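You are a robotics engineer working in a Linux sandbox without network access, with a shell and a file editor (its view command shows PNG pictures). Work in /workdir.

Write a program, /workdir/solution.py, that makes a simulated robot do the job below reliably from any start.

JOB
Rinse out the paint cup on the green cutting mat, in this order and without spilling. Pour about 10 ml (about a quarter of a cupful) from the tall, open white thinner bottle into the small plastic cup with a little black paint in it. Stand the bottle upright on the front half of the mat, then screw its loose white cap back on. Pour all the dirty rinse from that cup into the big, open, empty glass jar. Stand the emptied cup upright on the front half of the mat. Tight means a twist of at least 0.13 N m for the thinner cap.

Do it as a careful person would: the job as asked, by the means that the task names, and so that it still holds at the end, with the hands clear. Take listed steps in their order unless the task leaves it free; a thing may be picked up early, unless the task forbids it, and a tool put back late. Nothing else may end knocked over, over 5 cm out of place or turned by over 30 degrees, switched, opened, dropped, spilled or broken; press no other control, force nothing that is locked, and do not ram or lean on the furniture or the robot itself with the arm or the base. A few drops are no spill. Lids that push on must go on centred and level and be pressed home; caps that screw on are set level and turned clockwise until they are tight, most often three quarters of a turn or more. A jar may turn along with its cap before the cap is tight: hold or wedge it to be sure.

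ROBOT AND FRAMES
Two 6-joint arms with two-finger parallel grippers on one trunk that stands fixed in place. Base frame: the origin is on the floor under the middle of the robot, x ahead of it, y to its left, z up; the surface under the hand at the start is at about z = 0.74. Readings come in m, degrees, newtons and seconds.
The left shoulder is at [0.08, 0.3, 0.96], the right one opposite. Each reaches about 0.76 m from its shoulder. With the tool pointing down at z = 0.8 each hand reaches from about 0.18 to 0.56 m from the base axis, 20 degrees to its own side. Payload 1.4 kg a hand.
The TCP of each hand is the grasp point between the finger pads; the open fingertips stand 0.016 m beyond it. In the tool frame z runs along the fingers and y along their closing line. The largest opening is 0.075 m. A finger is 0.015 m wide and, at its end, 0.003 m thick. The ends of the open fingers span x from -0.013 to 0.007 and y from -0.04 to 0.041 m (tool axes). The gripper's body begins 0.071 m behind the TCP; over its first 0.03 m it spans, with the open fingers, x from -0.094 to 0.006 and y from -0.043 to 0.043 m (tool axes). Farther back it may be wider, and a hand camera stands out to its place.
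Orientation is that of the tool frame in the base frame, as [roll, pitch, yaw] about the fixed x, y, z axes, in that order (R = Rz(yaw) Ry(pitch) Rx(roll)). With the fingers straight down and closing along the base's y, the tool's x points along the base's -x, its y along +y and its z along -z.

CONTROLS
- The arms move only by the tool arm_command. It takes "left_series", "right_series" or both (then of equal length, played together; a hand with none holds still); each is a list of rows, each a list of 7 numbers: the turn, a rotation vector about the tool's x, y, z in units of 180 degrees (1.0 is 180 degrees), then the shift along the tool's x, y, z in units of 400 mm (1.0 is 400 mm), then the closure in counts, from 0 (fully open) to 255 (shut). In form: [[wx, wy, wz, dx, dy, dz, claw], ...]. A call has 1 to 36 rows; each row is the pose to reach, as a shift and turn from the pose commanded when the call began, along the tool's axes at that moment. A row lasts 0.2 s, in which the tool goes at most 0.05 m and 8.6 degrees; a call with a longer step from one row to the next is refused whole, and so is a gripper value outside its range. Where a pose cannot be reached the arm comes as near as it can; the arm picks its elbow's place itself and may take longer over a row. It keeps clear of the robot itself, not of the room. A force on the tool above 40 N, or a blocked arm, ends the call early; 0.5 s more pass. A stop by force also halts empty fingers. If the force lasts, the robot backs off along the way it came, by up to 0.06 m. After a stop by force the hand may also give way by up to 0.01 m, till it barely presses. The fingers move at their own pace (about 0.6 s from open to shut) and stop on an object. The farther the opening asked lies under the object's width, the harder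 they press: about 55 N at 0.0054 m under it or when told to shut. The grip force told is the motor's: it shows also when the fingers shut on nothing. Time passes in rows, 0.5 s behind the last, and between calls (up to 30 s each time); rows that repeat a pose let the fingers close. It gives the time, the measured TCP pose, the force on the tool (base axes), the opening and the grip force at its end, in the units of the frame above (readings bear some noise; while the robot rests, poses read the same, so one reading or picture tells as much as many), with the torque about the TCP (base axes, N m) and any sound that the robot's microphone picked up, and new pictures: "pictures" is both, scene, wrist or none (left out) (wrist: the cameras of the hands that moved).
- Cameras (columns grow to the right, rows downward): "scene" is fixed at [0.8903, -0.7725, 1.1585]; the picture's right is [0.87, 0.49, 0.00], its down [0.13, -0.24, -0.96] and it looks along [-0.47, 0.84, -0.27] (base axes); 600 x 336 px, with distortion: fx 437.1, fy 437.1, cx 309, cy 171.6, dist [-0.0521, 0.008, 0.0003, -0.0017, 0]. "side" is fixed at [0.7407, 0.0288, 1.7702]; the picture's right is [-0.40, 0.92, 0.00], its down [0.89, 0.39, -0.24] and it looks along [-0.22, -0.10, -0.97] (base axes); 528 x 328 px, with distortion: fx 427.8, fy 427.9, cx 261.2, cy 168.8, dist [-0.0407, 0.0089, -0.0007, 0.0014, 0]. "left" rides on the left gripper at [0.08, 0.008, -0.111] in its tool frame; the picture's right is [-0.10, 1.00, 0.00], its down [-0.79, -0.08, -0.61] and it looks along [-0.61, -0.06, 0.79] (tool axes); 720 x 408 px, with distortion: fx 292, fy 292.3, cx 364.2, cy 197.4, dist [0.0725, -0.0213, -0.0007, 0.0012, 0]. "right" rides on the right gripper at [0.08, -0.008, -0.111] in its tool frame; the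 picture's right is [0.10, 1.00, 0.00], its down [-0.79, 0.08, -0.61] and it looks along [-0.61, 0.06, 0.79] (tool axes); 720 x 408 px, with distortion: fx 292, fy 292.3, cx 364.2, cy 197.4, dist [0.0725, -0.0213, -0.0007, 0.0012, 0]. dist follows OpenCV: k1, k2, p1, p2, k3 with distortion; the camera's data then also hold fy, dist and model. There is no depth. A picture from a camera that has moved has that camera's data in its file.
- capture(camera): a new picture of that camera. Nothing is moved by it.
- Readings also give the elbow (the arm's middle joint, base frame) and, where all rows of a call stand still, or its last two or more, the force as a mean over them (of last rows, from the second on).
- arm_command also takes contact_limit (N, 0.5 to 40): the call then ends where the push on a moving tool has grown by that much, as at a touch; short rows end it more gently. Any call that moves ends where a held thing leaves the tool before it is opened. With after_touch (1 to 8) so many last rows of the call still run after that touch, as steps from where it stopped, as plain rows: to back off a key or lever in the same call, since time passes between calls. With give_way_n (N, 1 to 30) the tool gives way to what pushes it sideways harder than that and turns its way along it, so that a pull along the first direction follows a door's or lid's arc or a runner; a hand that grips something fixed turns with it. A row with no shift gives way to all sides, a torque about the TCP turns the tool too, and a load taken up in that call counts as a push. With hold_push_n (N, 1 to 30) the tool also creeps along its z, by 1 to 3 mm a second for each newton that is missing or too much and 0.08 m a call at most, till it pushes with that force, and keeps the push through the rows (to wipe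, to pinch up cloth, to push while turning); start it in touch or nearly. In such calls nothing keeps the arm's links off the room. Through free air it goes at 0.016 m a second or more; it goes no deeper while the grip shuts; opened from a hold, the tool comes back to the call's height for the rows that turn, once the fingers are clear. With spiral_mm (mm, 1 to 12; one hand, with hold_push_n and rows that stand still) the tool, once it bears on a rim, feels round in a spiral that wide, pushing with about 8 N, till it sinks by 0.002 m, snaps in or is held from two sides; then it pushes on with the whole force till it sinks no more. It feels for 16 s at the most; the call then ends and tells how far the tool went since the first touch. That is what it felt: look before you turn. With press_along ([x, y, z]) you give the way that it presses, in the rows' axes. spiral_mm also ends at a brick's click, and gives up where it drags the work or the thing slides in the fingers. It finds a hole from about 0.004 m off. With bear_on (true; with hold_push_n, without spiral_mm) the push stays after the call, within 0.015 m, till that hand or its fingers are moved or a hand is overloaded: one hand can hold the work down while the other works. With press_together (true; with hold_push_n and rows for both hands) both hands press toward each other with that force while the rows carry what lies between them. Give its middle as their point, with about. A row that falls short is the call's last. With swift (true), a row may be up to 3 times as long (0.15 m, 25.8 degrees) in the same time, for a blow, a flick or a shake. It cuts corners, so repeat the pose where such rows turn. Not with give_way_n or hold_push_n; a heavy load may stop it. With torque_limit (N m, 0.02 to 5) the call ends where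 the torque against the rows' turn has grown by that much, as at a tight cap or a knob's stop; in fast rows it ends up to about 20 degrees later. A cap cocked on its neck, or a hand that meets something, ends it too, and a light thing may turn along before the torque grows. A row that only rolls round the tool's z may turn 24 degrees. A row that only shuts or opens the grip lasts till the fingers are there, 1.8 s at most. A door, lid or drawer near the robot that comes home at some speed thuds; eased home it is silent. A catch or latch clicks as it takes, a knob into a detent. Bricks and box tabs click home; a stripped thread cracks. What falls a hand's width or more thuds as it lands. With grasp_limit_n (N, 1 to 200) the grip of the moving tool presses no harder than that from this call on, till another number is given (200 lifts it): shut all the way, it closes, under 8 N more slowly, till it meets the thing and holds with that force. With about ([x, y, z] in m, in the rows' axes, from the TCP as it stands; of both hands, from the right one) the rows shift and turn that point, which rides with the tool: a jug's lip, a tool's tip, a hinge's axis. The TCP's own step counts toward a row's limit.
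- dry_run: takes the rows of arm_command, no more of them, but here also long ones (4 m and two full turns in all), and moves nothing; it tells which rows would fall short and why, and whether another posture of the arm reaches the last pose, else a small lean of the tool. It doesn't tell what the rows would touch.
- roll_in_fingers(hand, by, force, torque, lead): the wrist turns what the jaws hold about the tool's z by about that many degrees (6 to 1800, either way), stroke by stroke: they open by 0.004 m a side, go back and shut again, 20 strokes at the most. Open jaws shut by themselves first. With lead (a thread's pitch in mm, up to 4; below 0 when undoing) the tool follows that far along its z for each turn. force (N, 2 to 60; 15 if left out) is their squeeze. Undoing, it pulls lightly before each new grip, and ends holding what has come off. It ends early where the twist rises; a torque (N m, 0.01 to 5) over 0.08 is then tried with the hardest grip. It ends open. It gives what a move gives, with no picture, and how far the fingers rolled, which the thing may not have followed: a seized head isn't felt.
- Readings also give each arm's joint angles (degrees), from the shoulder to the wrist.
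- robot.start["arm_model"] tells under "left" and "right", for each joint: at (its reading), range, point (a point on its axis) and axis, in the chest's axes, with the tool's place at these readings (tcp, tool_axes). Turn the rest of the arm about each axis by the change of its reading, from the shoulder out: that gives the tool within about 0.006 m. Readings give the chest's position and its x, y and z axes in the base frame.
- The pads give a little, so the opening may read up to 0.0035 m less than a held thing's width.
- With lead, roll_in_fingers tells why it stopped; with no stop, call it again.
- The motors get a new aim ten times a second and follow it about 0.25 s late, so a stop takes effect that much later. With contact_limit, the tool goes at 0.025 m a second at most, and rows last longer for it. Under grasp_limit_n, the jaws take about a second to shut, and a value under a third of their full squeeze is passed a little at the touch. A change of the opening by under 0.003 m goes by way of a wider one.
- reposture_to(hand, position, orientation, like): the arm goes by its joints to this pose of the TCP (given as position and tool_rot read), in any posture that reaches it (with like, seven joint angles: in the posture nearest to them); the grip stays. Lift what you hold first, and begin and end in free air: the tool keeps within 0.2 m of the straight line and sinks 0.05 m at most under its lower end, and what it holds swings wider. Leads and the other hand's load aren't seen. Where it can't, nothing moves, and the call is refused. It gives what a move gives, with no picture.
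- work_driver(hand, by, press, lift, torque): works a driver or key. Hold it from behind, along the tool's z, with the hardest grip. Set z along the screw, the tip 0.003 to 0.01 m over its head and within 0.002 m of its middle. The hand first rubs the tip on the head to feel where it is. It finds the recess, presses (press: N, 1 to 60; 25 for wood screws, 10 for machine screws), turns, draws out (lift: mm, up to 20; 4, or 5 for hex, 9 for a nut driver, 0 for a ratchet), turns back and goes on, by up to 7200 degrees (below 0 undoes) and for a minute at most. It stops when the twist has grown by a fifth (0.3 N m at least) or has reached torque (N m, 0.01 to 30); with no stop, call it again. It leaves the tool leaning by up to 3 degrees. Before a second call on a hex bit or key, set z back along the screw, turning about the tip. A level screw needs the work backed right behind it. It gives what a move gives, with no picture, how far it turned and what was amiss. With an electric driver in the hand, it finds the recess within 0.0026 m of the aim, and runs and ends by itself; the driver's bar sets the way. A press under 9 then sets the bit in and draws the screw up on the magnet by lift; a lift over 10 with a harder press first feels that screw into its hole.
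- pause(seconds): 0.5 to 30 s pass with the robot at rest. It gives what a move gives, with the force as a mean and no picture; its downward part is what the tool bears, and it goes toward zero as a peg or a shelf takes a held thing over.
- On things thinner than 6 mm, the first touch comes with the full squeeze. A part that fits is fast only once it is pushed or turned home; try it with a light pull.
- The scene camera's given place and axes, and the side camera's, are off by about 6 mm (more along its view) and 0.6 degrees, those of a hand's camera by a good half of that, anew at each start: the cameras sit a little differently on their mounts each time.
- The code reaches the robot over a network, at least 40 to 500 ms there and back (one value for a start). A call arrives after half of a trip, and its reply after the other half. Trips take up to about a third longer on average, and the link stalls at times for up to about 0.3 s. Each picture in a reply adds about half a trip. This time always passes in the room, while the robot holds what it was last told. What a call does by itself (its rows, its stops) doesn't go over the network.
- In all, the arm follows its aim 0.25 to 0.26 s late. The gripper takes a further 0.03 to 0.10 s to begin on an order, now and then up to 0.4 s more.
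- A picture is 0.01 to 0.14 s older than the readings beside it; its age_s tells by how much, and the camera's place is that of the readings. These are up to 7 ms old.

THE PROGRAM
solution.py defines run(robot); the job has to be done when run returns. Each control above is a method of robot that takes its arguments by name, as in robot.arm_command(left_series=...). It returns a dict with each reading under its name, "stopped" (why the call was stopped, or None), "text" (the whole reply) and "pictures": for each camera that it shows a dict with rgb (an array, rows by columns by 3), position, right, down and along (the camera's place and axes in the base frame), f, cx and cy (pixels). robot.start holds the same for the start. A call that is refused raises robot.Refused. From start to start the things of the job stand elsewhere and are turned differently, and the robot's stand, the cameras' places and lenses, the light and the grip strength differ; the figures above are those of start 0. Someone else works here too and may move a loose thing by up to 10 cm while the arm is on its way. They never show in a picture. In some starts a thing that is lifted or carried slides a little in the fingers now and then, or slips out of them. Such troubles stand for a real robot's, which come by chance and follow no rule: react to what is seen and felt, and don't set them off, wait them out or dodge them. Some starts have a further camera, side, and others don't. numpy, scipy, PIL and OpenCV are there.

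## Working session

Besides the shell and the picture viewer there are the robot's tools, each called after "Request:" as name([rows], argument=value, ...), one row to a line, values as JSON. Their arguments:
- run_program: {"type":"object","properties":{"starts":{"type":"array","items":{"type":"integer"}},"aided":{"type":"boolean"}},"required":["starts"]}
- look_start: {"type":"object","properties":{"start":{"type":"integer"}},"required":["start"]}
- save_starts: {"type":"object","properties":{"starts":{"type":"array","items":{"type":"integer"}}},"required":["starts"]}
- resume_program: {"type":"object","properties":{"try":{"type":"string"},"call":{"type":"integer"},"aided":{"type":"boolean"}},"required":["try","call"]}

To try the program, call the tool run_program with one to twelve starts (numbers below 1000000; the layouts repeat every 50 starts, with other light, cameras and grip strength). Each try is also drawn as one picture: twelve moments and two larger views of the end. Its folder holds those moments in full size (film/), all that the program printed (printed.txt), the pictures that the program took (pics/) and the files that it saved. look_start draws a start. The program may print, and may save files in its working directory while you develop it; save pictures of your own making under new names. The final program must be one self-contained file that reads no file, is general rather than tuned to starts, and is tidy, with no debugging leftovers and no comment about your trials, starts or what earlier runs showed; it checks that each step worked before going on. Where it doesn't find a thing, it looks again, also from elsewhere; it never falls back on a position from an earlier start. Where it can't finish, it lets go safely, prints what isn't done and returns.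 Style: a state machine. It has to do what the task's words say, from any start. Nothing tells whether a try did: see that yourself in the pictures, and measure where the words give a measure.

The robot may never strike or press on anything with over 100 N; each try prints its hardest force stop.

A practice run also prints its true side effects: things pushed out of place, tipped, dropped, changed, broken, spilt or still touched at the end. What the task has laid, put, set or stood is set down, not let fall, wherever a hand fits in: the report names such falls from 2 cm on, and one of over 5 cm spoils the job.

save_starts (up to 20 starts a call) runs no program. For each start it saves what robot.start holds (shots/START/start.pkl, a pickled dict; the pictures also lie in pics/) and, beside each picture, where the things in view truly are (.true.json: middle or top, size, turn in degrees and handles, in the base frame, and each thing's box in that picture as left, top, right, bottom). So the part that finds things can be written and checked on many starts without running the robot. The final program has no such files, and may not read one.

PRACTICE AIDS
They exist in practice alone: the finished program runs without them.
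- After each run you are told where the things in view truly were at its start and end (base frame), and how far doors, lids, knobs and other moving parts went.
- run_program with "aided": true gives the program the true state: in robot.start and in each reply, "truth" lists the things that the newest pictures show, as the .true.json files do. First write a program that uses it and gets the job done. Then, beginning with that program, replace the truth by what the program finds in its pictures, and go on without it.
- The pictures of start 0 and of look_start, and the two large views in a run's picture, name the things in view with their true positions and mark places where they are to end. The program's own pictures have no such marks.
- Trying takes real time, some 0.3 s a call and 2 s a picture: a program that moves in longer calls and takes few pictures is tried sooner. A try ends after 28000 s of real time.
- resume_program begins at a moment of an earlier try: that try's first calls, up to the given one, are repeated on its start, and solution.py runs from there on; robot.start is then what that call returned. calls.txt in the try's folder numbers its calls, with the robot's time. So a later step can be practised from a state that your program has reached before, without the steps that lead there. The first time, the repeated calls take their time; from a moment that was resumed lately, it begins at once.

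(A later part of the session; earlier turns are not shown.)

Request:
run_program(starts=[0,1,2,3,7,8,14,20,27,31,36,43])

```text
start 0: the program ran to its end; ended at 6 s after 2 calls; force stops 0; side effects: none; picture: runs/007_start0/film.png
truly, at the start (base frame, m): thinner bottle middle [0.692, -0.011, 0.831], turned 61.0 degrees; paint cup middle [0.568, 0.123, 0.761], turned -71.0 degrees; green cutting mat top [0.59, -0.1, 0.742], turned -90.0 degrees; waste jar middle [0.512, -0.113, 0.788], turned 138.0 degrees; spare airbrush middle [0.566, 0.452, 0.829], turned -68.0 degrees; spare airbrush holder middle [0.567, 0.438, 0.793], turned -90.0 degrees; spare airbrush middle [0.598, -0.418, 0.82], turned 162.0 degrees; pipette bulb middle [0.583, -0.202, 0.754], slid to -0.0 (shut 0.0, open 0.005); airbrush cup lid middle [0.514, 0.098, 0.745], turned -90.0 degrees; pipette middle [0.585, -0.143, 0.746], turned 88.0 degrees; spare airbrush middle [0.645, -0.418, 0.82], turned 162.0 degrees; bottle cap middle [0.672, 0.414, 0.868], turned -90.0 degrees; water bottle middle [0.672, 0.414, 0.807], turned -90.0 degrees; cotton wad middle [0.675, -0.256, 0.75]; spare airbrush middle [0.696, -0.418, 0.82], turned 162.0 degrees; airbrush holder middle [0.523, -0.596, 0.791], turned -90.0 degrees
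truly, at the end (base frame, m): thinner bottle middle [0.692, -0.011, 0.831], turned 61.0 degrees; paint cup middle [0.568, 0.123, 0.761], turned -71.0 degrees; green cutting mat top [0.59, -0.1, 0.742], turned -90.0 degrees; waste jar middle [0.512, -0.113, 0.788], turned 138.0 degrees; airbrush cup lid middle [0.514, 0.098, 0.745], turned -90.0 degrees; thinner cup middle [0.576, -0.005, 0.761], turned -130.0 degrees; spare airbrush middle [0.598, -0.418, 0.82], turned 162.0 degrees; pipette bulb middle [0.583, -0.202, 0.754], slid to -0.0 (shut 0.0, open 0.005); pipette middle [0.585, -0.143, 0.746], turned 88.0 degrees; spare airbrush middle [0.645, -0.418, 0.82], turned 162.0 degrees; cotton wad middle [0.675, -0.256, 0.75]; spare airbrush middle [0.696, -0.418, 0.82], turned 162.0 degrees; thinner cap middle [0.64, -0.09, 0.75], turned -90.0 degrees; paint cap middle [0.727, -0.361, 0.788], turned -142.0 degrees; beige stick's clip lever middle [0.804, 0.052, 0.936], turned to -0.0 degrees (shut 0.0, open 20.0); primer jar middle [0.727, -0.361, 0.768], turned -142.0 degrees
truly, parts that move: pipette bulb slides from 0 (shut) to 5 (open) mm: -0 at the start, -0 to -0 on the way, -0 at the end; beige stick's clip lever turns from 0 (shut) to 20 (open) degrees: -0 at the start, -0 to -0 on the way, -0 at the end
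[ 0.444 -0.396] [0.932 0.212]
[[-0.05, 0.45, -0.52, 0.29, -0.02, -0.02], [-0.14, 0.34, -0.12, -0.17, -0.33, -0.14]]
[[-0.02, -0.45, 0.79, -0.44, 0.08, -0.07], [0.05, 0.32, -0.42, 0.37, 0.34, 0.25]]

start 1: the program ran to its end; ended at 8 s after 2 calls; force stops 0; side effects: none; picture: runs/007_start1/film.png
truly, at the start (base frame, m): thinner bottle middle [0.659, -0.004, 0.831], turned 104.0 degrees; paint cup middle [0.52, 0.081, 0.761], turned -19.0 degrees; green cutting mat top [0.54, -0.1, 0.742], turned -90.0 degrees; waste jar middle [0.46, -0.202, 0.788], turned 94.0 degrees; spare airbrush middle [0.516, 0.452, 0.829], turned -68.0 degrees; spare airbrush middle [0.548, -0.418, 0.82], turned 162.0 degrees; spare airbrush holder middle [0.517, 0.438, 0.793], turned -90.0 degrees; pipette middle [0.535, -0.143, 0.746], turned 88.0 degrees; spare airbrush middle [0.595, -0.418, 0.82], turned 162.0 degrees; bottle cap middle [0.622, 0.414, 0.868], turned -90.0 degrees; airbrush cup lid middle [0.464, 0.098, 0.745], turned -90.0 degrees; water bottle middle [0.622, 0.414, 0.807], turned -90.0 degrees; cotton wad middle [0.625, -0.256, 0.75]; spare airbrush middle [0.646, -0.418, 0.82], turned 162.0 degrees; paint cap middle [0.677, -0.361, 0.788], turned -142.0 degrees; acrylic thinner bottle middle [0.65, 0.465, 0.827], turned -82.0 degrees
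truly, at the end (base frame, m): thinner bottle middle [0.659, -0.004, 0.831], turned 104.0 degrees; paint cup middle [0.52, 0.081, 0.761], turned -19.0 degrees; green cutting mat top [0.54, -0.1, 0.742], turned -90.0 degrees; waste jar middle [0.46, -0.202, 0.788], turned 94.0 degrees; airbrush cup lid middle [0.464, 0.098, 0.745], turned -90.0 degrees; thinner cup middle [0.526, -0.005, 0.761], turned -130.0 degrees; pipette bulb middle [0.533, -0.202, 0.754], slid to -0.0 (shut 0.0, open 0.005); spare airbrush middle [0.548, -0.418, 0.82], turned 162.0 degrees; pipette middle [0.535, -0.143, 0.746], turned 88.0 degrees; spare airbrush middle [0.595, -0.418, 0.82], turned 162.0 degrees; cotton wad middle [0.625, -0.256, 0.75]; spare airbrush middle [0.646, -0.418, 0.82], turned 162.0 degrees; thinner cap middle [0.59, -0.09, 0.75], turned -90.0 degrees; paint cap middle [0.677, -0.361, 0.788], turned -142.0 degrees; beige stick's clip lever middle [0.754, 0.052, 0.936], turned to -0.0 degrees (shut 0.0, open 20.0); clip stick middle [0.754, 0.059, 0.852], turned -90.0 degrees
truly, parts that move: pipette bulb slides from 0 (shut) to 5 (open) mm: -0 at the start, -0 to -0 on the way, -0 at the end; beige stick's clip lever turns from 0 (shut) to 20 (open) degrees: -0 at the start, -0 to -0 on the way, -0 at the end
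[ 0.4   -0.392] [0.84  0.216]
[[0.22, -0.17, -0.32, 0.26, -0.05, 0.1], [-0.05, -0.12, 0.01, -0.07, -0.19, -0.01]]
[[-0.15, 0.16, 0.14, -0.11, 0.05, -0.0], [0.16, 0.34, -0.03, -0.13, 0.28, 0.23]]

start 2: the program ran to its end; ended at 6 s after 2 calls; force stops 0; side effects: none; picture: runs/007_start2/film.png
truly, at the start (base frame, m): thinner bottle middle [0.647, -0.013, 0.831], turned 124.0 degrees; paint cup middle [0.521, 0.072, 0.761], turned -110.0 degrees; green cutting mat top [0.54, -0.1, 0.742], turned -90.0 degrees; waste jar middle [0.44, -0.138, 0.788], turned -179.0 degrees; spare airbrush middle [0.548, -0.418, 0.82], turned 162.0 degrees; spare airbrush middle [0.516, 0.452, 0.829], turned -68.0 degrees; spare airbrush holder middle [0.517, 0.438, 0.793], turned -90.0 degrees; pipette middle [0.535, -0.143, 0.746], turned 88.0 degrees; spare airbrush middle [0.595, -0.418, 0.82], turned 162.0 degrees; bottle cap middle [0.622, 0.414, 0.868], turned -90.0 degrees; airbrush cup lid middle [0.464, 0.098, 0.745], turned -90.0 degrees; water bottle middle [0.622, 0.414, 0.807], turned -90.0 degrees; cotton wad middle [0.625, -0.256, 0.75]; spare airbrush middle [0.646, -0.418, 0.82], turned 162.0 degrees; paint cap middle [0.677, -0.361, 0.788], turned -142.0 degrees; acrylic thinner bottle middle [0.65, 0.465, 0.827], turned -82.0 degrees
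truly, at the end (base frame, m): thinner bottle middle [0.647, -0.013, 0.831], turned 124.0 degrees; paint cup middle [0.521, 0.072, 0.761], turned -110.0 degrees; green cutting mat top [0.54, -0.1, 0.742], turned -90.0 degrees; waste jar middle [0.44, -0.138, 0.788], turned -179.0 degrees; airbrush cup lid middle [0.464, 0.098, 0.745], turned -90.0 degrees; pipette bulb middle [0.533, -0.202, 0.754], slid to -0.0 (shut 0.0, open 0.005); spare airbrush middle [0.548, -0.418, 0.82], turned 162.0 degrees; thinner cup middle [0.526, -0.005, 0.761], turned -130.0 degrees; pipette middle [0.535, -0.143, 0.746], turned 88.0 degrees; spare airbrush middle [0.595, -0.418, 0.82], turned 162.0 degrees; cotton wad middle [0.625, -0.256, 0.75]; spare airbrush middle [0.646, -0.418, 0.82], turned 162.0 degrees; thinner cap middle [0.59, -0.09, 0.75], turned -90.0 degrees; paint cap middle [0.677, -0.361, 0.788], turned -142.0 degrees; beige stick's clip lever middle [0.754, 0.052, 0.936], turned to -0.0 degrees (shut 0.0, open 20.0); primer jar middle [0.677, -0.361, 0.768], turned -142.0 degrees
truly, parts that move: pipette bulb slides from 0 (shut) to 5 (open) mm: -0 at the start, -0 to -0 on the way, -0 at the end; beige stick's clip lever turns from 0 (shut) to 20 (open) degrees: -0 at the start, -0 to -0 on the way, -0 at the end
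[ 0.4   -0.388] [0.836 0.228]
[[-0.1, -0.24, 0.55, 0.02, -0.02, -0.04], [-0.23, -0.56, 0.86, -0.43, -0.27, -0.03]]
[[0.09, 0.51, -0.64, 0.2, 0.06, -0.0], [-0.02, 0.56, -0.65, 0.48, 0.25, -0.12]]

start 3: the program ran to its end; ended at 6 s after 2 calls; force stops 0; side effects: none; picture: runs/007_start3/film.png
truly, at the start (base frame, m): thinner bottle middle [0.655, 0.035, 0.831], turned -129.0 degrees; paint cup middle [0.525, 0.152, 0.761], turned -25.0 degrees; green cutting mat top [0.54, -0.05, 0.742], turned -90.0 degrees; waste jar middle [0.452, -0.038, 0.788], turned 85.0 degrees; spare airbrush middle [0.548, -0.368, 0.82], turned 162.0 degrees; airbrush cup lid middle [0.464, 0.148, 0.745], turned -90.0 degrees; spare airbrush middle [0.595, -0.368, 0.82], turned 162.0 degrees; spare airbrush middle [0.516, 0.502, 0.829], turned -68.0 degrees; spare airbrush holder middle [0.517, 0.488, 0.793], turned -90.0 degrees; spare airbrush middle [0.646, -0.368, 0.82], turned 162.0 degrees; pipette middle [0.535, -0.093, 0.746], turned 88.0 degrees; bottle cap middle [0.622, 0.464, 0.868], turned -90.0 degrees; airbrush middle [0.495, -0.558, 0.827], turned -76.0 degrees; cotton wad middle [0.625, -0.206, 0.75]; airbrush holder middle [0.473, -0.546, 0.791], turned -90.0 degrees; water bottle middle [0.622, 0.464, 0.807], turned -90.0 degrees
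truly, at the end (base frame, m): thinner bottle middle [0.655, 0.035, 0.831], turned -129.0 degrees; paint cup middle [0.525, 0.152, 0.761], turned -25.0 degrees; green cutting mat top [0.54, -0.05, 0.742], turned -90.0 degrees; waste jar middle [0.452, -0.038, 0.788], turned 85.0 degrees; airbrush cup lid middle [0.464, 0.148, 0.745], turned -90.0 degrees; spare airbrush middle [0.548, -0.368, 0.82], turned 162.0 degrees; pipette bulb middle [0.533, -0.152, 0.754], slid to -0.0 (shut 0.0, open 0.005); thinner cup middle [0.526, 0.045, 0.761], turned -130.0 degrees; pipette middle [0.535, -0.093, 0.746], turned 88.0 degrees; spare airbrush middle [0.595, -0.368, 0.82], turned 162.0 degrees; cotton wad middle [0.625, -0.206, 0.75]; spare airbrush middle [0.646, -0.368, 0.82], turned 162.0 degrees; paint cap middle [0.677, -0.311, 0.788], turned -142.0 degrees; thinner cap middle [0.59, -0.04, 0.75], turned -90.0 degrees; beige stick's clip lever middle [0.754, 0.102, 0.936], turned to -0.0 degrees (shut 0.0, open 20.0); primer jar middle [0.677, -0.311, 0.768], turned -142.0 degrees
truly, parts that move: pipette bulb slides from 0 (shut) to 5 (open) mm: -0 at the start, -0 to -0 on the way, -0 at the end; beige stick's clip lever turns from 0 (shut) to 20 (open) degrees: -0 at the start, -0 to -0 on the way, -0 at the end
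[ 0.408 -0.348] [0.86  0.272]
[[0.05, -0.16, -0.14, 0.14, -0.18, 0.14], [0.05, -0.24, 0.34, -0.08, -0.05, -0.18]]
[[0.14, 0.2, 0.01, 0.11, 0.23, 0.05], [0.14, 0.23, -0.17, -0.06, 0.19, 0.01]]

start 7: the program ran to its end; ended at 6 s after 2 calls; force stops 0; side effects: none; picture: runs/007_start7/film.png
truly, at the start (base frame, m): thinner bottle middle [0.702, -0.059, 0.831], turned 108.0 degrees; paint cup middle [0.57, 0.061, 0.761], turned 62.0 degrees; green cutting mat top [0.59, -0.15, 0.742], turned -90.0 degrees; waste jar middle [0.499, -0.17, 0.788], turned -38.0 degrees; spare airbrush middle [0.566, 0.402, 0.829], turned -68.0 degrees; spare airbrush holder middle [0.567, 0.388, 0.793], turned -90.0 degrees; pipette bulb middle [0.583, -0.252, 0.754], slid to -0.0 (shut 0.0, open 0.005); pipette middle [0.585, -0.193, 0.746], turned 88.0 degrees; spare airbrush middle [0.598, -0.468, 0.82], turned 162.0 degrees; bottle cap middle [0.672, 0.364, 0.868], turned -90.0 degrees; water bottle middle [0.672, 0.364, 0.807], turned -90.0 degrees; spare airbrush middle [0.645, -0.468, 0.82], turned 162.0 degrees; cotton wad middle [0.675, -0.306, 0.75]; airbrush cup lid middle [0.514, 0.048, 0.745], turned -90.0 degrees; thinner cap middle [0.64, -0.14, 0.75], turned -90.0 degrees; bottle cap middle [0.7, 0.415, 0.908], turned -82.0 degrees
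truly, at the end (base frame, m): thinner bottle middle [0.702, -0.059, 0.831], turned 108.0 degrees; paint cup middle [0.57, 0.061, 0.761], turned 62.0 degrees; green cutting mat top [0.59, -0.15, 0.742], turned -90.0 degrees; waste jar middle [0.499, -0.17, 0.788], turned -38.0 degrees; airbrush cup lid middle [0.514, 0.048, 0.745], turned -90.0 degrees; pipette bulb middle [0.583, -0.252, 0.754], slid to -0.0 (shut 0.0, open 0.005); pipette middle [0.585, -0.193, 0.746], turned 88.0 degrees; thinner cup middle [0.576, -0.055, 0.761], turned -130.0 degrees; spare airbrush middle [0.598, -0.468, 0.82], turned 162.0 degrees; thinner cap middle [0.64, -0.14, 0.75], turned -90.0 degrees; cotton wad middle [0.675, -0.306, 0.75]; spare airbrush middle [0.645, -0.468, 0.82], turned 162.0 degrees; bottle cap middle [0.672, 0.364, 0.868], turned -90.0 degrees; spare airbrush middle [0.566, 0.402, 0.829], turned -68.0 degrees; spare airbrush middle [0.696, -0.468, 0.82], turned 162.0 degrees; cutting mat middle [0.687, -0.136, 0.741], turned -90.0 degrees
truly, parts that move: pipette bulb slides from 0 (shut) to 5 (open) mm: -0 at the start, -0 to -0 on the way, -0 at the end; beige stick's clip lever turns from 0 (shut) to 20 (open) degrees: -0 at the start, -0 to -0 on the way, -0 at the end
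[ 0.452 -0.432] [0.888 0.268]
[[-0.21, 0.1, -0.03, 0.16, -0.51, 0.07], [-0.03, 0.32, -0.05, 0.24, -0.34, 0.02]]
[[0.12, -0.26, 0.43, -0.47, 0.44, 0.02], [0.08, -0.35, 0.31, -0.2, 0.29, 0.06]]

start 8: the program ran to its end; ended at 6 s after 2 calls; force stops 0; side effects: none; picture: runs/007_start8/film.png
truly, at the start (base frame, m): thinner bottle middle [0.586, -0.002, 0.831], turned -54.0 degrees; paint cup middle [0.468, 0.126, 0.761], turned 71.0 degrees; green cutting mat top [0.49, -0.1, 0.742], turned -90.0 degrees; waste jar middle [0.407, -0.123, 0.788], turned -91.0 degrees; spare airbrush middle [0.498, -0.418, 0.82], turned 162.0 degrees; spare airbrush middle [0.466, 0.452, 0.829], turned -68.0 degrees; spare airbrush holder middle [0.467, 0.438, 0.793], turned -90.0 degrees; spare airbrush middle [0.545, -0.418, 0.82], turned 162.0 degrees; bottle cap middle [0.572, 0.414, 0.868], turned -90.0 degrees; pipette middle [0.485, -0.143, 0.746], turned 88.0 degrees; cotton wad middle [0.575, -0.256, 0.75]; water bottle middle [0.572, 0.414, 0.807], turned -90.0 degrees; spare airbrush middle [0.596, -0.418, 0.82], turned 162.0 degrees; airbrush cup lid middle [0.414, 0.098, 0.745], turned -90.0 degrees; paint cap middle [0.627, -0.361, 0.788], turned -142.0 degrees; bottle cap middle [0.6, 0.465, 0.908], turned -82.0 degrees
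truly, at the end (base frame, m): thinner bottle middle [0.586, -0.002, 0.831], turned -54.0 degrees; paint cup middle [0.468, 0.126, 0.761], turned 71.0 degrees; green cutting mat top [0.49, -0.1, 0.742], turned -90.0 degrees; waste jar middle [0.407, -0.123, 0.788], turned -91.0 degrees; airbrush cup lid middle [0.414, 0.098, 0.745], turned -90.0 degrees; pipette bulb middle [0.483, -0.202, 0.754], slid to -0.0 (shut 0.0, open 0.005); spare airbrush middle [0.498, -0.418, 0.82], turned 162.0 degrees; thinner cup middle [0.476, -0.005, 0.761], turned -130.0 degrees; pipette middle [0.485, -0.143, 0.746], turned 88.0 degrees; spare airbrush middle [0.545, -0.418, 0.82], turned 162.0 degrees; cotton wad middle [0.575, -0.256, 0.75]; spare airbrush middle [0.596, -0.418, 0.82], turned 162.0 degrees; paint cap middle [0.627, -0.361, 0.788], turned -142.0 degrees; thinner cap middle [0.54, -0.09, 0.75], turned -90.0 degrees; beige stick's clip lever middle [0.704, 0.052, 0.936], turned to -0.0 degrees (shut 0.0, open 20.0); primer jar middle [0.627, -0.361, 0.768], turned -142.0 degrees
truly, parts that move: pipette bulb slides from 0 (shut) to 5 (open) mm: -0 at the start, -0 to -0 on the way, -0 at the end; beige stick's clip lever turns from 0 (shut) to 20 (open) degrees: -0 at the start, -0 to -0 on the way, -0 at the end
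[ 0.356 -0.384] [0.784 0.216]
[[-0.2, 0.05, -0.05, 0.05, -0.32, 0.07], [-0.23, -0.49, 0.3, -0.0, -0.27, -0.0]]
[[0.19, 0.26, -0.13, 0.21, 0.19, 0.1], [0.07, 0.45, -0.14, 0.11, 0.15, -0.1]]

start 14: the program ran to its end; ended at 8 s after 2 calls; force stops 0; side effects: none; picture: runs/007_start14/film.png
truly, at the start (base frame, m): thinner bottle middle [0.576, -0.002, 0.831], turned -112.0 degrees; paint cup middle [0.478, 0.124, 0.761], turned -86.0 degrees; green cutting mat top [0.49, -0.1, 0.742], turned -90.0 degrees; waste jar middle [0.39, 0.005, 0.788], turned -87.0 degrees; spare airbrush middle [0.498, -0.418, 0.82], turned 162.0 degrees; spare airbrush middle [0.466, 0.452, 0.829], turned -68.0 degrees; pipette bulb middle [0.483, -0.202, 0.754], slid to -0.0 (shut 0.0, open 0.005); spare airbrush middle [0.545, -0.418, 0.82], turned 162.0 degrees; spare airbrush holder middle [0.467, 0.438, 0.793], turned -90.0 degrees; bottle cap middle [0.572, 0.414, 0.868], turned -90.0 degrees; pipette middle [0.485, -0.143, 0.746], turned 88.0 degrees; cotton wad middle [0.575, -0.256, 0.75]; water bottle middle [0.572, 0.414, 0.807], turned -90.0 degrees; spare airbrush middle [0.596, -0.418, 0.82], turned 162.0 degrees; airbrush cup lid middle [0.414, 0.098, 0.745], turned -90.0 degrees; paint cap middle [0.627, -0.361, 0.788], turned -142.0 degrees
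truly, at the end (base frame, m): thinner bottle middle [0.576, -0.002, 0.831], turned -112.0 degrees; paint cup middle [0.478, 0.124, 0.761], turned -86.0 degrees; green cutting mat top [0.49, -0.1, 0.742], turned -90.0 degrees; waste jar middle [0.39, 0.005, 0.788], turned -87.0 degrees; airbrush cup lid middle [0.414, 0.098, 0.745], turned -90.0 degrees; pipette bulb middle [0.483, -0.202, 0.754], slid to -0.0 (shut 0.0, open 0.005); thinner cup middle [0.476, -0.005, 0.761], turned -130.0 degrees; spare airbrush middle [0.498, -0.418, 0.82], turned 162.0 degrees; pipette middle [0.485, -0.143, 0.746], turned 88.0 degrees; spare airbrush middle [0.545, -0.418, 0.82], turned 162.0 degrees; cotton wad middle [0.575, -0.256, 0.75]; spare airbrush middle [0.596, -0.418, 0.82], turned 162.0 degrees; thinner cap middle [0.54, -0.09, 0.75], turned -90.0 degrees; paint cap middle [0.627, -0.361, 0.788], turned -142.0 degrees; beige stick's clip lever middle [0.704, 0.052, 0.936], turned to -0.0 degrees (shut 0.0, open 20.0); primer jar middle [0.627, -0.361, 0.768], turned -142.0 degrees
truly, parts that move: pipette bulb slides from 0 (shut) to 5 (open) mm: -0 at the start, -0 to -0 on the way, -0 at the end; beige stick's clip lever turns from 0 (shut) to 20 (open) degrees: -0 at the start, -0 to -0 on the way, -0 at the end
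[ 0.344 -0.384] [0.784 0.216]
[[-0.12, -0.09, -0.53, 0.61, -0.23, -0.09], [-0.43, 0.03, 0.14, -0.86, -0.31, -0.54]]
[[0.04, 0.25, 0.43, 0.06, 0.26, 0.25], [0.2, -0.15, 0.74, -0.06, 0.24, 0.33]]

start 20: the program ran to its end; ended at 7 s after 2 calls; force stops 0; side effects: none; picture: runs/007_start20/film.png
truly, at the start (base frame, m): thinner bottle middle [0.578, -0.064, 0.831], turned -110.0 degrees; paint cup middle [0.454, 0.1, 0.761], turned 80.0 degrees; green cutting mat top [0.49, -0.15, 0.742], turned -90.0 degrees; waste jar middle [0.398, -0.294, 0.788], turned 131.0 degrees; spare airbrush middle [0.466, 0.402, 0.829], turned -68.0 degrees; pipette bulb middle [0.483, -0.252, 0.754], slid to -0.0 (shut 0.0, open 0.005); spare airbrush holder middle [0.467, 0.388, 0.793], turned -90.0 degrees; pipette middle [0.485, -0.193, 0.746], turned 88.0 degrees; bottle cap middle [0.572, 0.364, 0.868], turned -90.0 degrees; water bottle middle [0.572, 0.364, 0.807], turned -90.0 degrees; spare airbrush middle [0.498, -0.468, 0.82], turned 162.0 degrees; cotton wad middle [0.575, -0.306, 0.75]; spare airbrush middle [0.545, -0.468, 0.82], turned 162.0 degrees; bottle cap middle [0.6, 0.415, 0.908], turned -82.0 degrees; acrylic thinner bottle middle [0.6, 0.415, 0.827], turned -82.0 degrees; thinner cap middle [0.54, -0.14, 0.75], turned -90.0 degrees
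truly, at the end (base frame, m): thinner bottle middle [0.578, -0.064, 0.831], turned -110.0 degrees; paint cup middle [0.454, 0.1, 0.761], turned 80.0 degrees; green cutting mat top [0.49, -0.15, 0.742], turned -90.0 degrees; waste jar middle [0.398, -0.294, 0.788], turned 131.0 degrees; airbrush cup lid middle [0.414, 0.048, 0.745], turned -90.0 degrees; spare airbrush middle [0.498, -0.468, 0.82], turned 162.0 degrees; thinner cup middle [0.476, -0.055, 0.761], turned -130.0 degrees; pipette bulb middle [0.483, -0.252, 0.754], slid to -0.0 (shut 0.0, open 0.005); pipette middle [0.485, -0.193, 0.746], turned 88.0 degrees; spare airbrush middle [0.545, -0.468, 0.82], turned 162.0 degrees; cotton wad middle [0.575, -0.306, 0.75]; spare airbrush middle [0.596, -0.468, 0.82], turned 162.0 degrees; paint cap middle [0.627, -0.411, 0.788], turned -142.0 degrees; thinner cap middle [0.54, -0.14, 0.75], turned -90.0 degrees; clip stick middle [0.704, 0.009, 0.852], turned -90.0 degrees; primer jar middle [0.627, -0.411, 0.768], turned -142.0 degrees
truly, parts that move: pipette bulb slides from 0 (shut) to 5 (open) mm: -0 at the start, -0 to -0 on the way, -0 at the end; beige stick's clip lever turns from 0 (shut) to 20 (open) degrees: -0 at the start, -0 to -0 on the way, -0 at the end
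[ 0.356 -0.44 ] [0.784 0.156]
[[0.13, -0.5, 0.46, 0.2, -0.24, 0.22], [-0.55, -0.22, 0.22, -0.38, -0.39, -0.3]]
[[0.22, 0.29, 0.19, -0.1, 0.23, 0.08], [-0.01, 0.59, -0.01, 0.1, 0.35, -0.13]]

start 27: the program ran to its end; ended at 6 s after 2 calls; force stops 0; side effects: none; picture: runs/007_start27/film.png
truly, at the start (base frame, m): thinner bottle middle [0.677, 0.038, 0.831], turned -24.0 degrees; paint cup middle [0.58, 0.154, 0.761], turned 174.0 degrees; green cutting mat top [0.59, -0.05, 0.742], turned -90.0 degrees; waste jar middle [0.508, -0.118, 0.788], turned 119.0 degrees; spare airbrush middle [0.598, -0.368, 0.82], turned 162.0 degrees; airbrush cup lid middle [0.514, 0.148, 0.745], turned -90.0 degrees; spare airbrush middle [0.645, -0.368, 0.82], turned 162.0 degrees; pipette bulb middle [0.583, -0.152, 0.754], slid to -0.0 (shut 0.0, open 0.005); spare airbrush middle [0.566, 0.502, 0.829], turned -68.0 degrees; spare airbrush holder middle [0.567, 0.488, 0.793], turned -90.0 degrees; pipette middle [0.585, -0.093, 0.746], turned 88.0 degrees; airbrush trigger middle [0.549, -0.557, 0.846], slid to -0.0 (shut 0.0, open 0.004); airbrush holder middle [0.523, -0.546, 0.791], turned -90.0 degrees; airbrush middle [0.545, -0.558, 0.827], turned -76.0 degrees; spare airbrush middle [0.696, -0.368, 0.82], turned 162.0 degrees; bottle cap middle [0.672, 0.464, 0.868], turned -90.0 degrees
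truly, at the end (base frame, m): thinner bottle middle [0.677, 0.038, 0.831], turned -24.0 degrees; paint cup middle [0.58, 0.154, 0.761], turned 174.0 degrees; green cutting mat top [0.59, -0.05, 0.742], turned -90.0 degrees; waste jar middle [0.508, -0.118, 0.788], turned 119.0 degrees; airbrush cup lid middle [0.514, 0.148, 0.745], turned -90.0 degrees; spare airbrush middle [0.598, -0.368, 0.82], turned 162.0 degrees; thinner cup middle [0.576, 0.045, 0.761], turned -130.0 degrees; pipette bulb middle [0.583, -0.152, 0.754], slid to -0.0 (shut 0.0, open 0.005); pipette middle [0.585, -0.093, 0.746], turned 88.0 degrees; spare airbrush middle [0.645, -0.368, 0.82], turned 162.0 degrees; cotton wad middle [0.675, -0.206, 0.75]; spare airbrush middle [0.696, -0.368, 0.82], turned 162.0 degrees; paint cap middle [0.727, -0.311, 0.788], turned -142.0 degrees; thinner cap middle [0.64, -0.04, 0.75], turned -90.0 degrees; beige stick's clip lever middle [0.804, 0.102, 0.936], turned to -0.0 degrees (shut 0.0, open 20.0); primer jar middle [0.727, -0.311, 0.768], turned -142.0 degrees
truly, parts that move: pipette bulb slides from 0 (shut) to 5 (open) mm: -0 at the start, -0 to -0 on the way, -0 at the end; airbrush trigger slides from 0 (shut) to 4 (open) mm: -0 at the start, -0 to -0 on the way, -0 at the end; beige stick's clip lever turns from 0 (shut) to 20 (open) degrees: -0 at the start, -0 to -0 on the way, -0 at the end
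[ 0.456 -0.344] [0.888 0.26 ]
[[-0.06, -0.09, -0.08, 0.02, -0.18, -0.16], [0.03, -0.12, 0.5, -0.37, -0.12, -0.25]]
[[0.19, 0.46, -0.35, 0.15, 0.38, 0.23], [-0.06, 0.19, -0.3, 0.34, 0.11, 0.1]]

start 31: the program ran to its end; ended at 7 s after 2 calls; force stops 0; side effects: none; picture: runs/007_start31/film.png
truly, at the start (base frame, m): thinner bottle middle [0.634, -0.002, 0.831], turned -138.0 degrees; paint cup middle [0.529, 0.125, 0.761], turned 105.0 degrees; green cutting mat top [0.54, -0.1, 0.742], turned -90.0 degrees; waste jar middle [0.442, -0.019, 0.788], turned -175.0 degrees; spare airbrush middle [0.516, 0.452, 0.829], turned -68.0 degrees; spare airbrush middle [0.548, -0.418, 0.82], turned 162.0 degrees; spare airbrush holder middle [0.517, 0.438, 0.793], turned -90.0 degrees; pipette middle [0.535, -0.143, 0.746], turned 88.0 degrees; spare airbrush middle [0.595, -0.418, 0.82], turned 162.0 degrees; bottle cap middle [0.622, 0.414, 0.868], turned -90.0 degrees; airbrush cup lid middle [0.464, 0.098, 0.745], turned -90.0 degrees; water bottle middle [0.622, 0.414, 0.807], turned -90.0 degrees; cotton wad middle [0.625, -0.256, 0.75]; spare airbrush middle [0.646, -0.418, 0.82], turned 162.0 degrees; bottle cap middle [0.65, 0.465, 0.908], turned -82.0 degrees; paint cap middle [0.677, -0.361, 0.788], turned -142.0 degrees
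truly, at the end (base frame, m): thinner bottle middle [0.634, -0.002, 0.831], turned -138.0 degrees; paint cup middle [0.529, 0.125, 0.761], turned 105.0 degrees; green cutting mat top [0.54, -0.1, 0.742], turned -90.0 degrees; waste jar middle [0.442, -0.019, 0.788], turned -175.0 degrees; airbrush cup lid middle [0.464, 0.098, 0.745], turned -90.0 degrees; spare airbrush middle [0.548, -0.418, 0.82], turned 162.0 degrees; thinner cup middle [0.526, -0.005, 0.761], turned -130.0 degrees; spare airbrush middle [0.595, -0.418, 0.82], turned 162.0 degrees; pipette middle [0.535, -0.143, 0.746], turned 88.0 degrees; cotton wad middle [0.625, -0.256, 0.75]; spare airbrush middle [0.646, -0.418, 0.82], turned 162.0 degrees; paint cap middle [0.677, -0.361, 0.788], turned -142.0 degrees; thinner cap middle [0.59, -0.09, 0.75], turned -90.0 degrees; beige stick's clip lever middle [0.754, 0.052, 0.936], turned to -0.0 degrees (shut 0.0, open 20.0); clip stick middle [0.754, 0.059, 0.852], turned -90.0 degrees; primer jar middle [0.677, -0.361, 0.768], turned -142.0 degrees
truly, parts that move: pipette bulb slides from 0 (shut) to 5 (open) mm: -0 at the start, -0 to -0 on the way, -0 at the end; beige stick's clip lever turns from 0 (shut) to 20 (open) degrees: -0 at the start, -0 to -0 on the way, -0 at the end
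[ 0.408 -0.412] [0.944 0.212]
[[0.05, 0.25, -0.41, 0.31, -0.3, -0.11], [-0.25, -0.08, -0.05, -0.06, -0.56, -0.34]]
[[-0.01, -0.24, 0.26, -0.16, 0.31, 0.13], [0.17, 0.02, 0.34, -0.19, 0.68, 0.4]]

start 36: the program ran to its end; ended at 7 s after 2 calls; force stops 0; side effects: none; picture: runs/007_start36/film.png
truly, at the start (base frame, m): thinner bottle middle [0.697, -0.057, 0.831], turned 79.0 degrees; paint cup middle [0.57, 0.084, 0.761], turned 161.0 degrees; green cutting mat top [0.59, -0.15, 0.742], turned -90.0 degrees; waste jar middle [0.503, -0.226, 0.788], turned 5.0 degrees; spare airbrush middle [0.566, 0.402, 0.829], turned -68.0 degrees; spare airbrush holder middle [0.567, 0.388, 0.793], turned -90.0 degrees; pipette bulb middle [0.583, -0.252, 0.754], slid to -0.0 (shut 0.0, open 0.005); pipette middle [0.585, -0.193, 0.746], turned 88.0 degrees; spare airbrush middle [0.598, -0.468, 0.82], turned 162.0 degrees; bottle cap middle [0.672, 0.364, 0.868], turned -90.0 degrees; water bottle middle [0.672, 0.364, 0.807], turned -90.0 degrees; spare airbrush middle [0.645, -0.468, 0.82], turned 162.0 degrees; cotton wad middle [0.675, -0.306, 0.75]; airbrush cup lid middle [0.514, 0.048, 0.745], turned -90.0 degrees; thinner cap middle [0.64, -0.14, 0.75], turned -90.0 degrees; bottle cap middle [0.7, 0.415, 0.908], turned -82.0 degrees
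truly, at the end (base frame, m): thinner bottle middle [0.697, -0.057, 0.831], turned 79.0 degrees; paint cup middle [0.57, 0.084, 0.761], turned 161.0 degrees; green cutting mat top [0.59, -0.15, 0.742], turned -90.0 degrees; waste jar middle [0.503, -0.226, 0.788], turned 5.0 degrees; airbrush cup lid middle [0.514, 0.048, 0.745], turned -90.0 degrees; spare airbrush middle [0.598, -0.468, 0.82], turned 162.0 degrees; thinner cup middle [0.576, -0.055, 0.761], turned -130.0 degrees; pipette middle [0.585, -0.193, 0.746], turned 88.0 degrees; spare airbrush middle [0.645, -0.468, 0.82], turned 162.0 degrees; cotton wad middle [0.675, -0.306, 0.75]; spare airbrush middle [0.696, -0.468, 0.82], turned 162.0 degrees; paint cap middle [0.727, -0.411, 0.788], turned -142.0 degrees; thinner cap middle [0.64, -0.14, 0.75], turned -90.0 degrees; primer jar middle [0.727, -0.411, 0.768], turned -142.0 degrees; clip stick middle [0.804, 0.009, 0.852], turned -90.0 degrees; spare airbrush middle [0.742, -0.468, 0.82], turned 162.0 degrees
truly, parts that move: pipette bulb slides from 0 (shut) to 5 (open) mm: -0 at the start, -0 to -0 on the way, -0 at the end; beige stick's clip lever turns from 0 (shut) to 20 (open) degrees: -0 at the start, -0 to -0 on the way, -0 at the end
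[ 0.456 -0.436] [0.896 0.16 ]
[[0.01, 0.54, -0.69, 0.46, -0.2, -0.31], [-0.07, 0.14, -0.47, 0.35, 0.0, 0.01]]
[[0.06, -0.55, 1.22, -0.6, 0.07, 0.33], [0.13, -0.11, 0.46, -0.2, 0.25, 0.12]]

start 43: the program ran to its end; ended at 7 s after 2 calls; force stops 0; side effects: none; picture: runs/007_start43/film.png
truly, at the start (base frame, m): thinner bottle middle [0.576, 0.049, 0.831], turned -170.0 degrees; paint cup middle [0.473, 0.179, 0.761], turned -69.0 degrees; green cutting mat top [0.49, -0.05, 0.742], turned -90.0 degrees; waste jar middle [0.4, -0.095, 0.788], turned 169.0 degrees; spare airbrush middle [0.498, -0.368, 0.82], turned 162.0 degrees; spare airbrush middle [0.545, -0.368, 0.82], turned 162.0 degrees; airbrush cup lid middle [0.414, 0.148, 0.745], turned -90.0 degrees; pipette bulb middle [0.483, -0.152, 0.754], slid to -0.0 (shut 0.0, open 0.005); spare airbrush middle [0.596, -0.368, 0.82], turned 162.0 degrees; spare airbrush middle [0.466, 0.502, 0.829], turned -68.0 degrees; bottle cap middle [0.572, 0.464, 0.868], turned -90.0 degrees; cotton wad middle [0.575, -0.206, 0.75]; spare airbrush holder middle [0.467, 0.488, 0.793], turned -90.0 degrees; pipette middle [0.485, -0.093, 0.746], turned 88.0 degrees; paint cap middle [0.627, -0.311, 0.788], turned -142.0 degrees; airbrush stand middle [0.594, -0.411, 0.802], turned -90.0 degrees
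truly, at the end (base frame, m): thinner bottle middle [0.576, 0.049, 0.831], turned -170.0 degrees; paint cup middle [0.473, 0.179, 0.761], turned -69.0 degrees; green cutting mat top [0.49, -0.05, 0.742], turned -90.0 degrees; waste jar middle [0.4, -0.095, 0.788], turned 169.0 degrees; airbrush cup lid middle [0.414, 0.148, 0.745], turned -90.0 degrees; spare airbrush middle [0.498, -0.368, 0.82], turned 162.0 degrees; thinner cup middle [0.476, 0.045, 0.761], turned -130.0 degrees; pipette bulb middle [0.483, -0.152, 0.754], slid to -0.0 (shut 0.0, open 0.005); pipette middle [0.485, -0.093, 0.746], turned 88.0 degrees; spare airbrush middle [0.545, -0.368, 0.82], turned 162.0 degrees; cotton wad middle [0.575, -0.206, 0.75]; spare airbrush middle [0.596, -0.368, 0.82], turned 162.0 degrees; paint cap middle [0.627, -0.311, 0.788], turned -142.0 degrees; thinner cap middle [0.54, -0.04, 0.75], turned -90.0 degrees; beige stick's clip lever middle [0.704, 0.102, 0.936], turned to -0.0 degrees (shut 0.0, open 20.0); primer jar middle [0.627, -0.311, 0.768], turned -142.0 degrees
truly, parts that move: pipette bulb slides from 0 (shut) to 5 (open) mm: -0 at the start, -0 to -0 on the way, -0 at the end; beige stick's clip lever turns from 0 (shut) to 20 (open) degrees: -0 at the start, -0 to -0 on the way, -0 at the end
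[ 0.356 -0.348] [0.78 0.26]
[[0.06, 0.03, 0.02, -0.35, -0.2, -0.3], [0.06, -0.13, -0.08, 0.15, -0.03, 0.17]]
[[-0.11, 0.25, 0.02, 0.28, 0.12, 0.16], [0.24, 0.37, -0.11, 0.07, 0.26, 0.14]]
```

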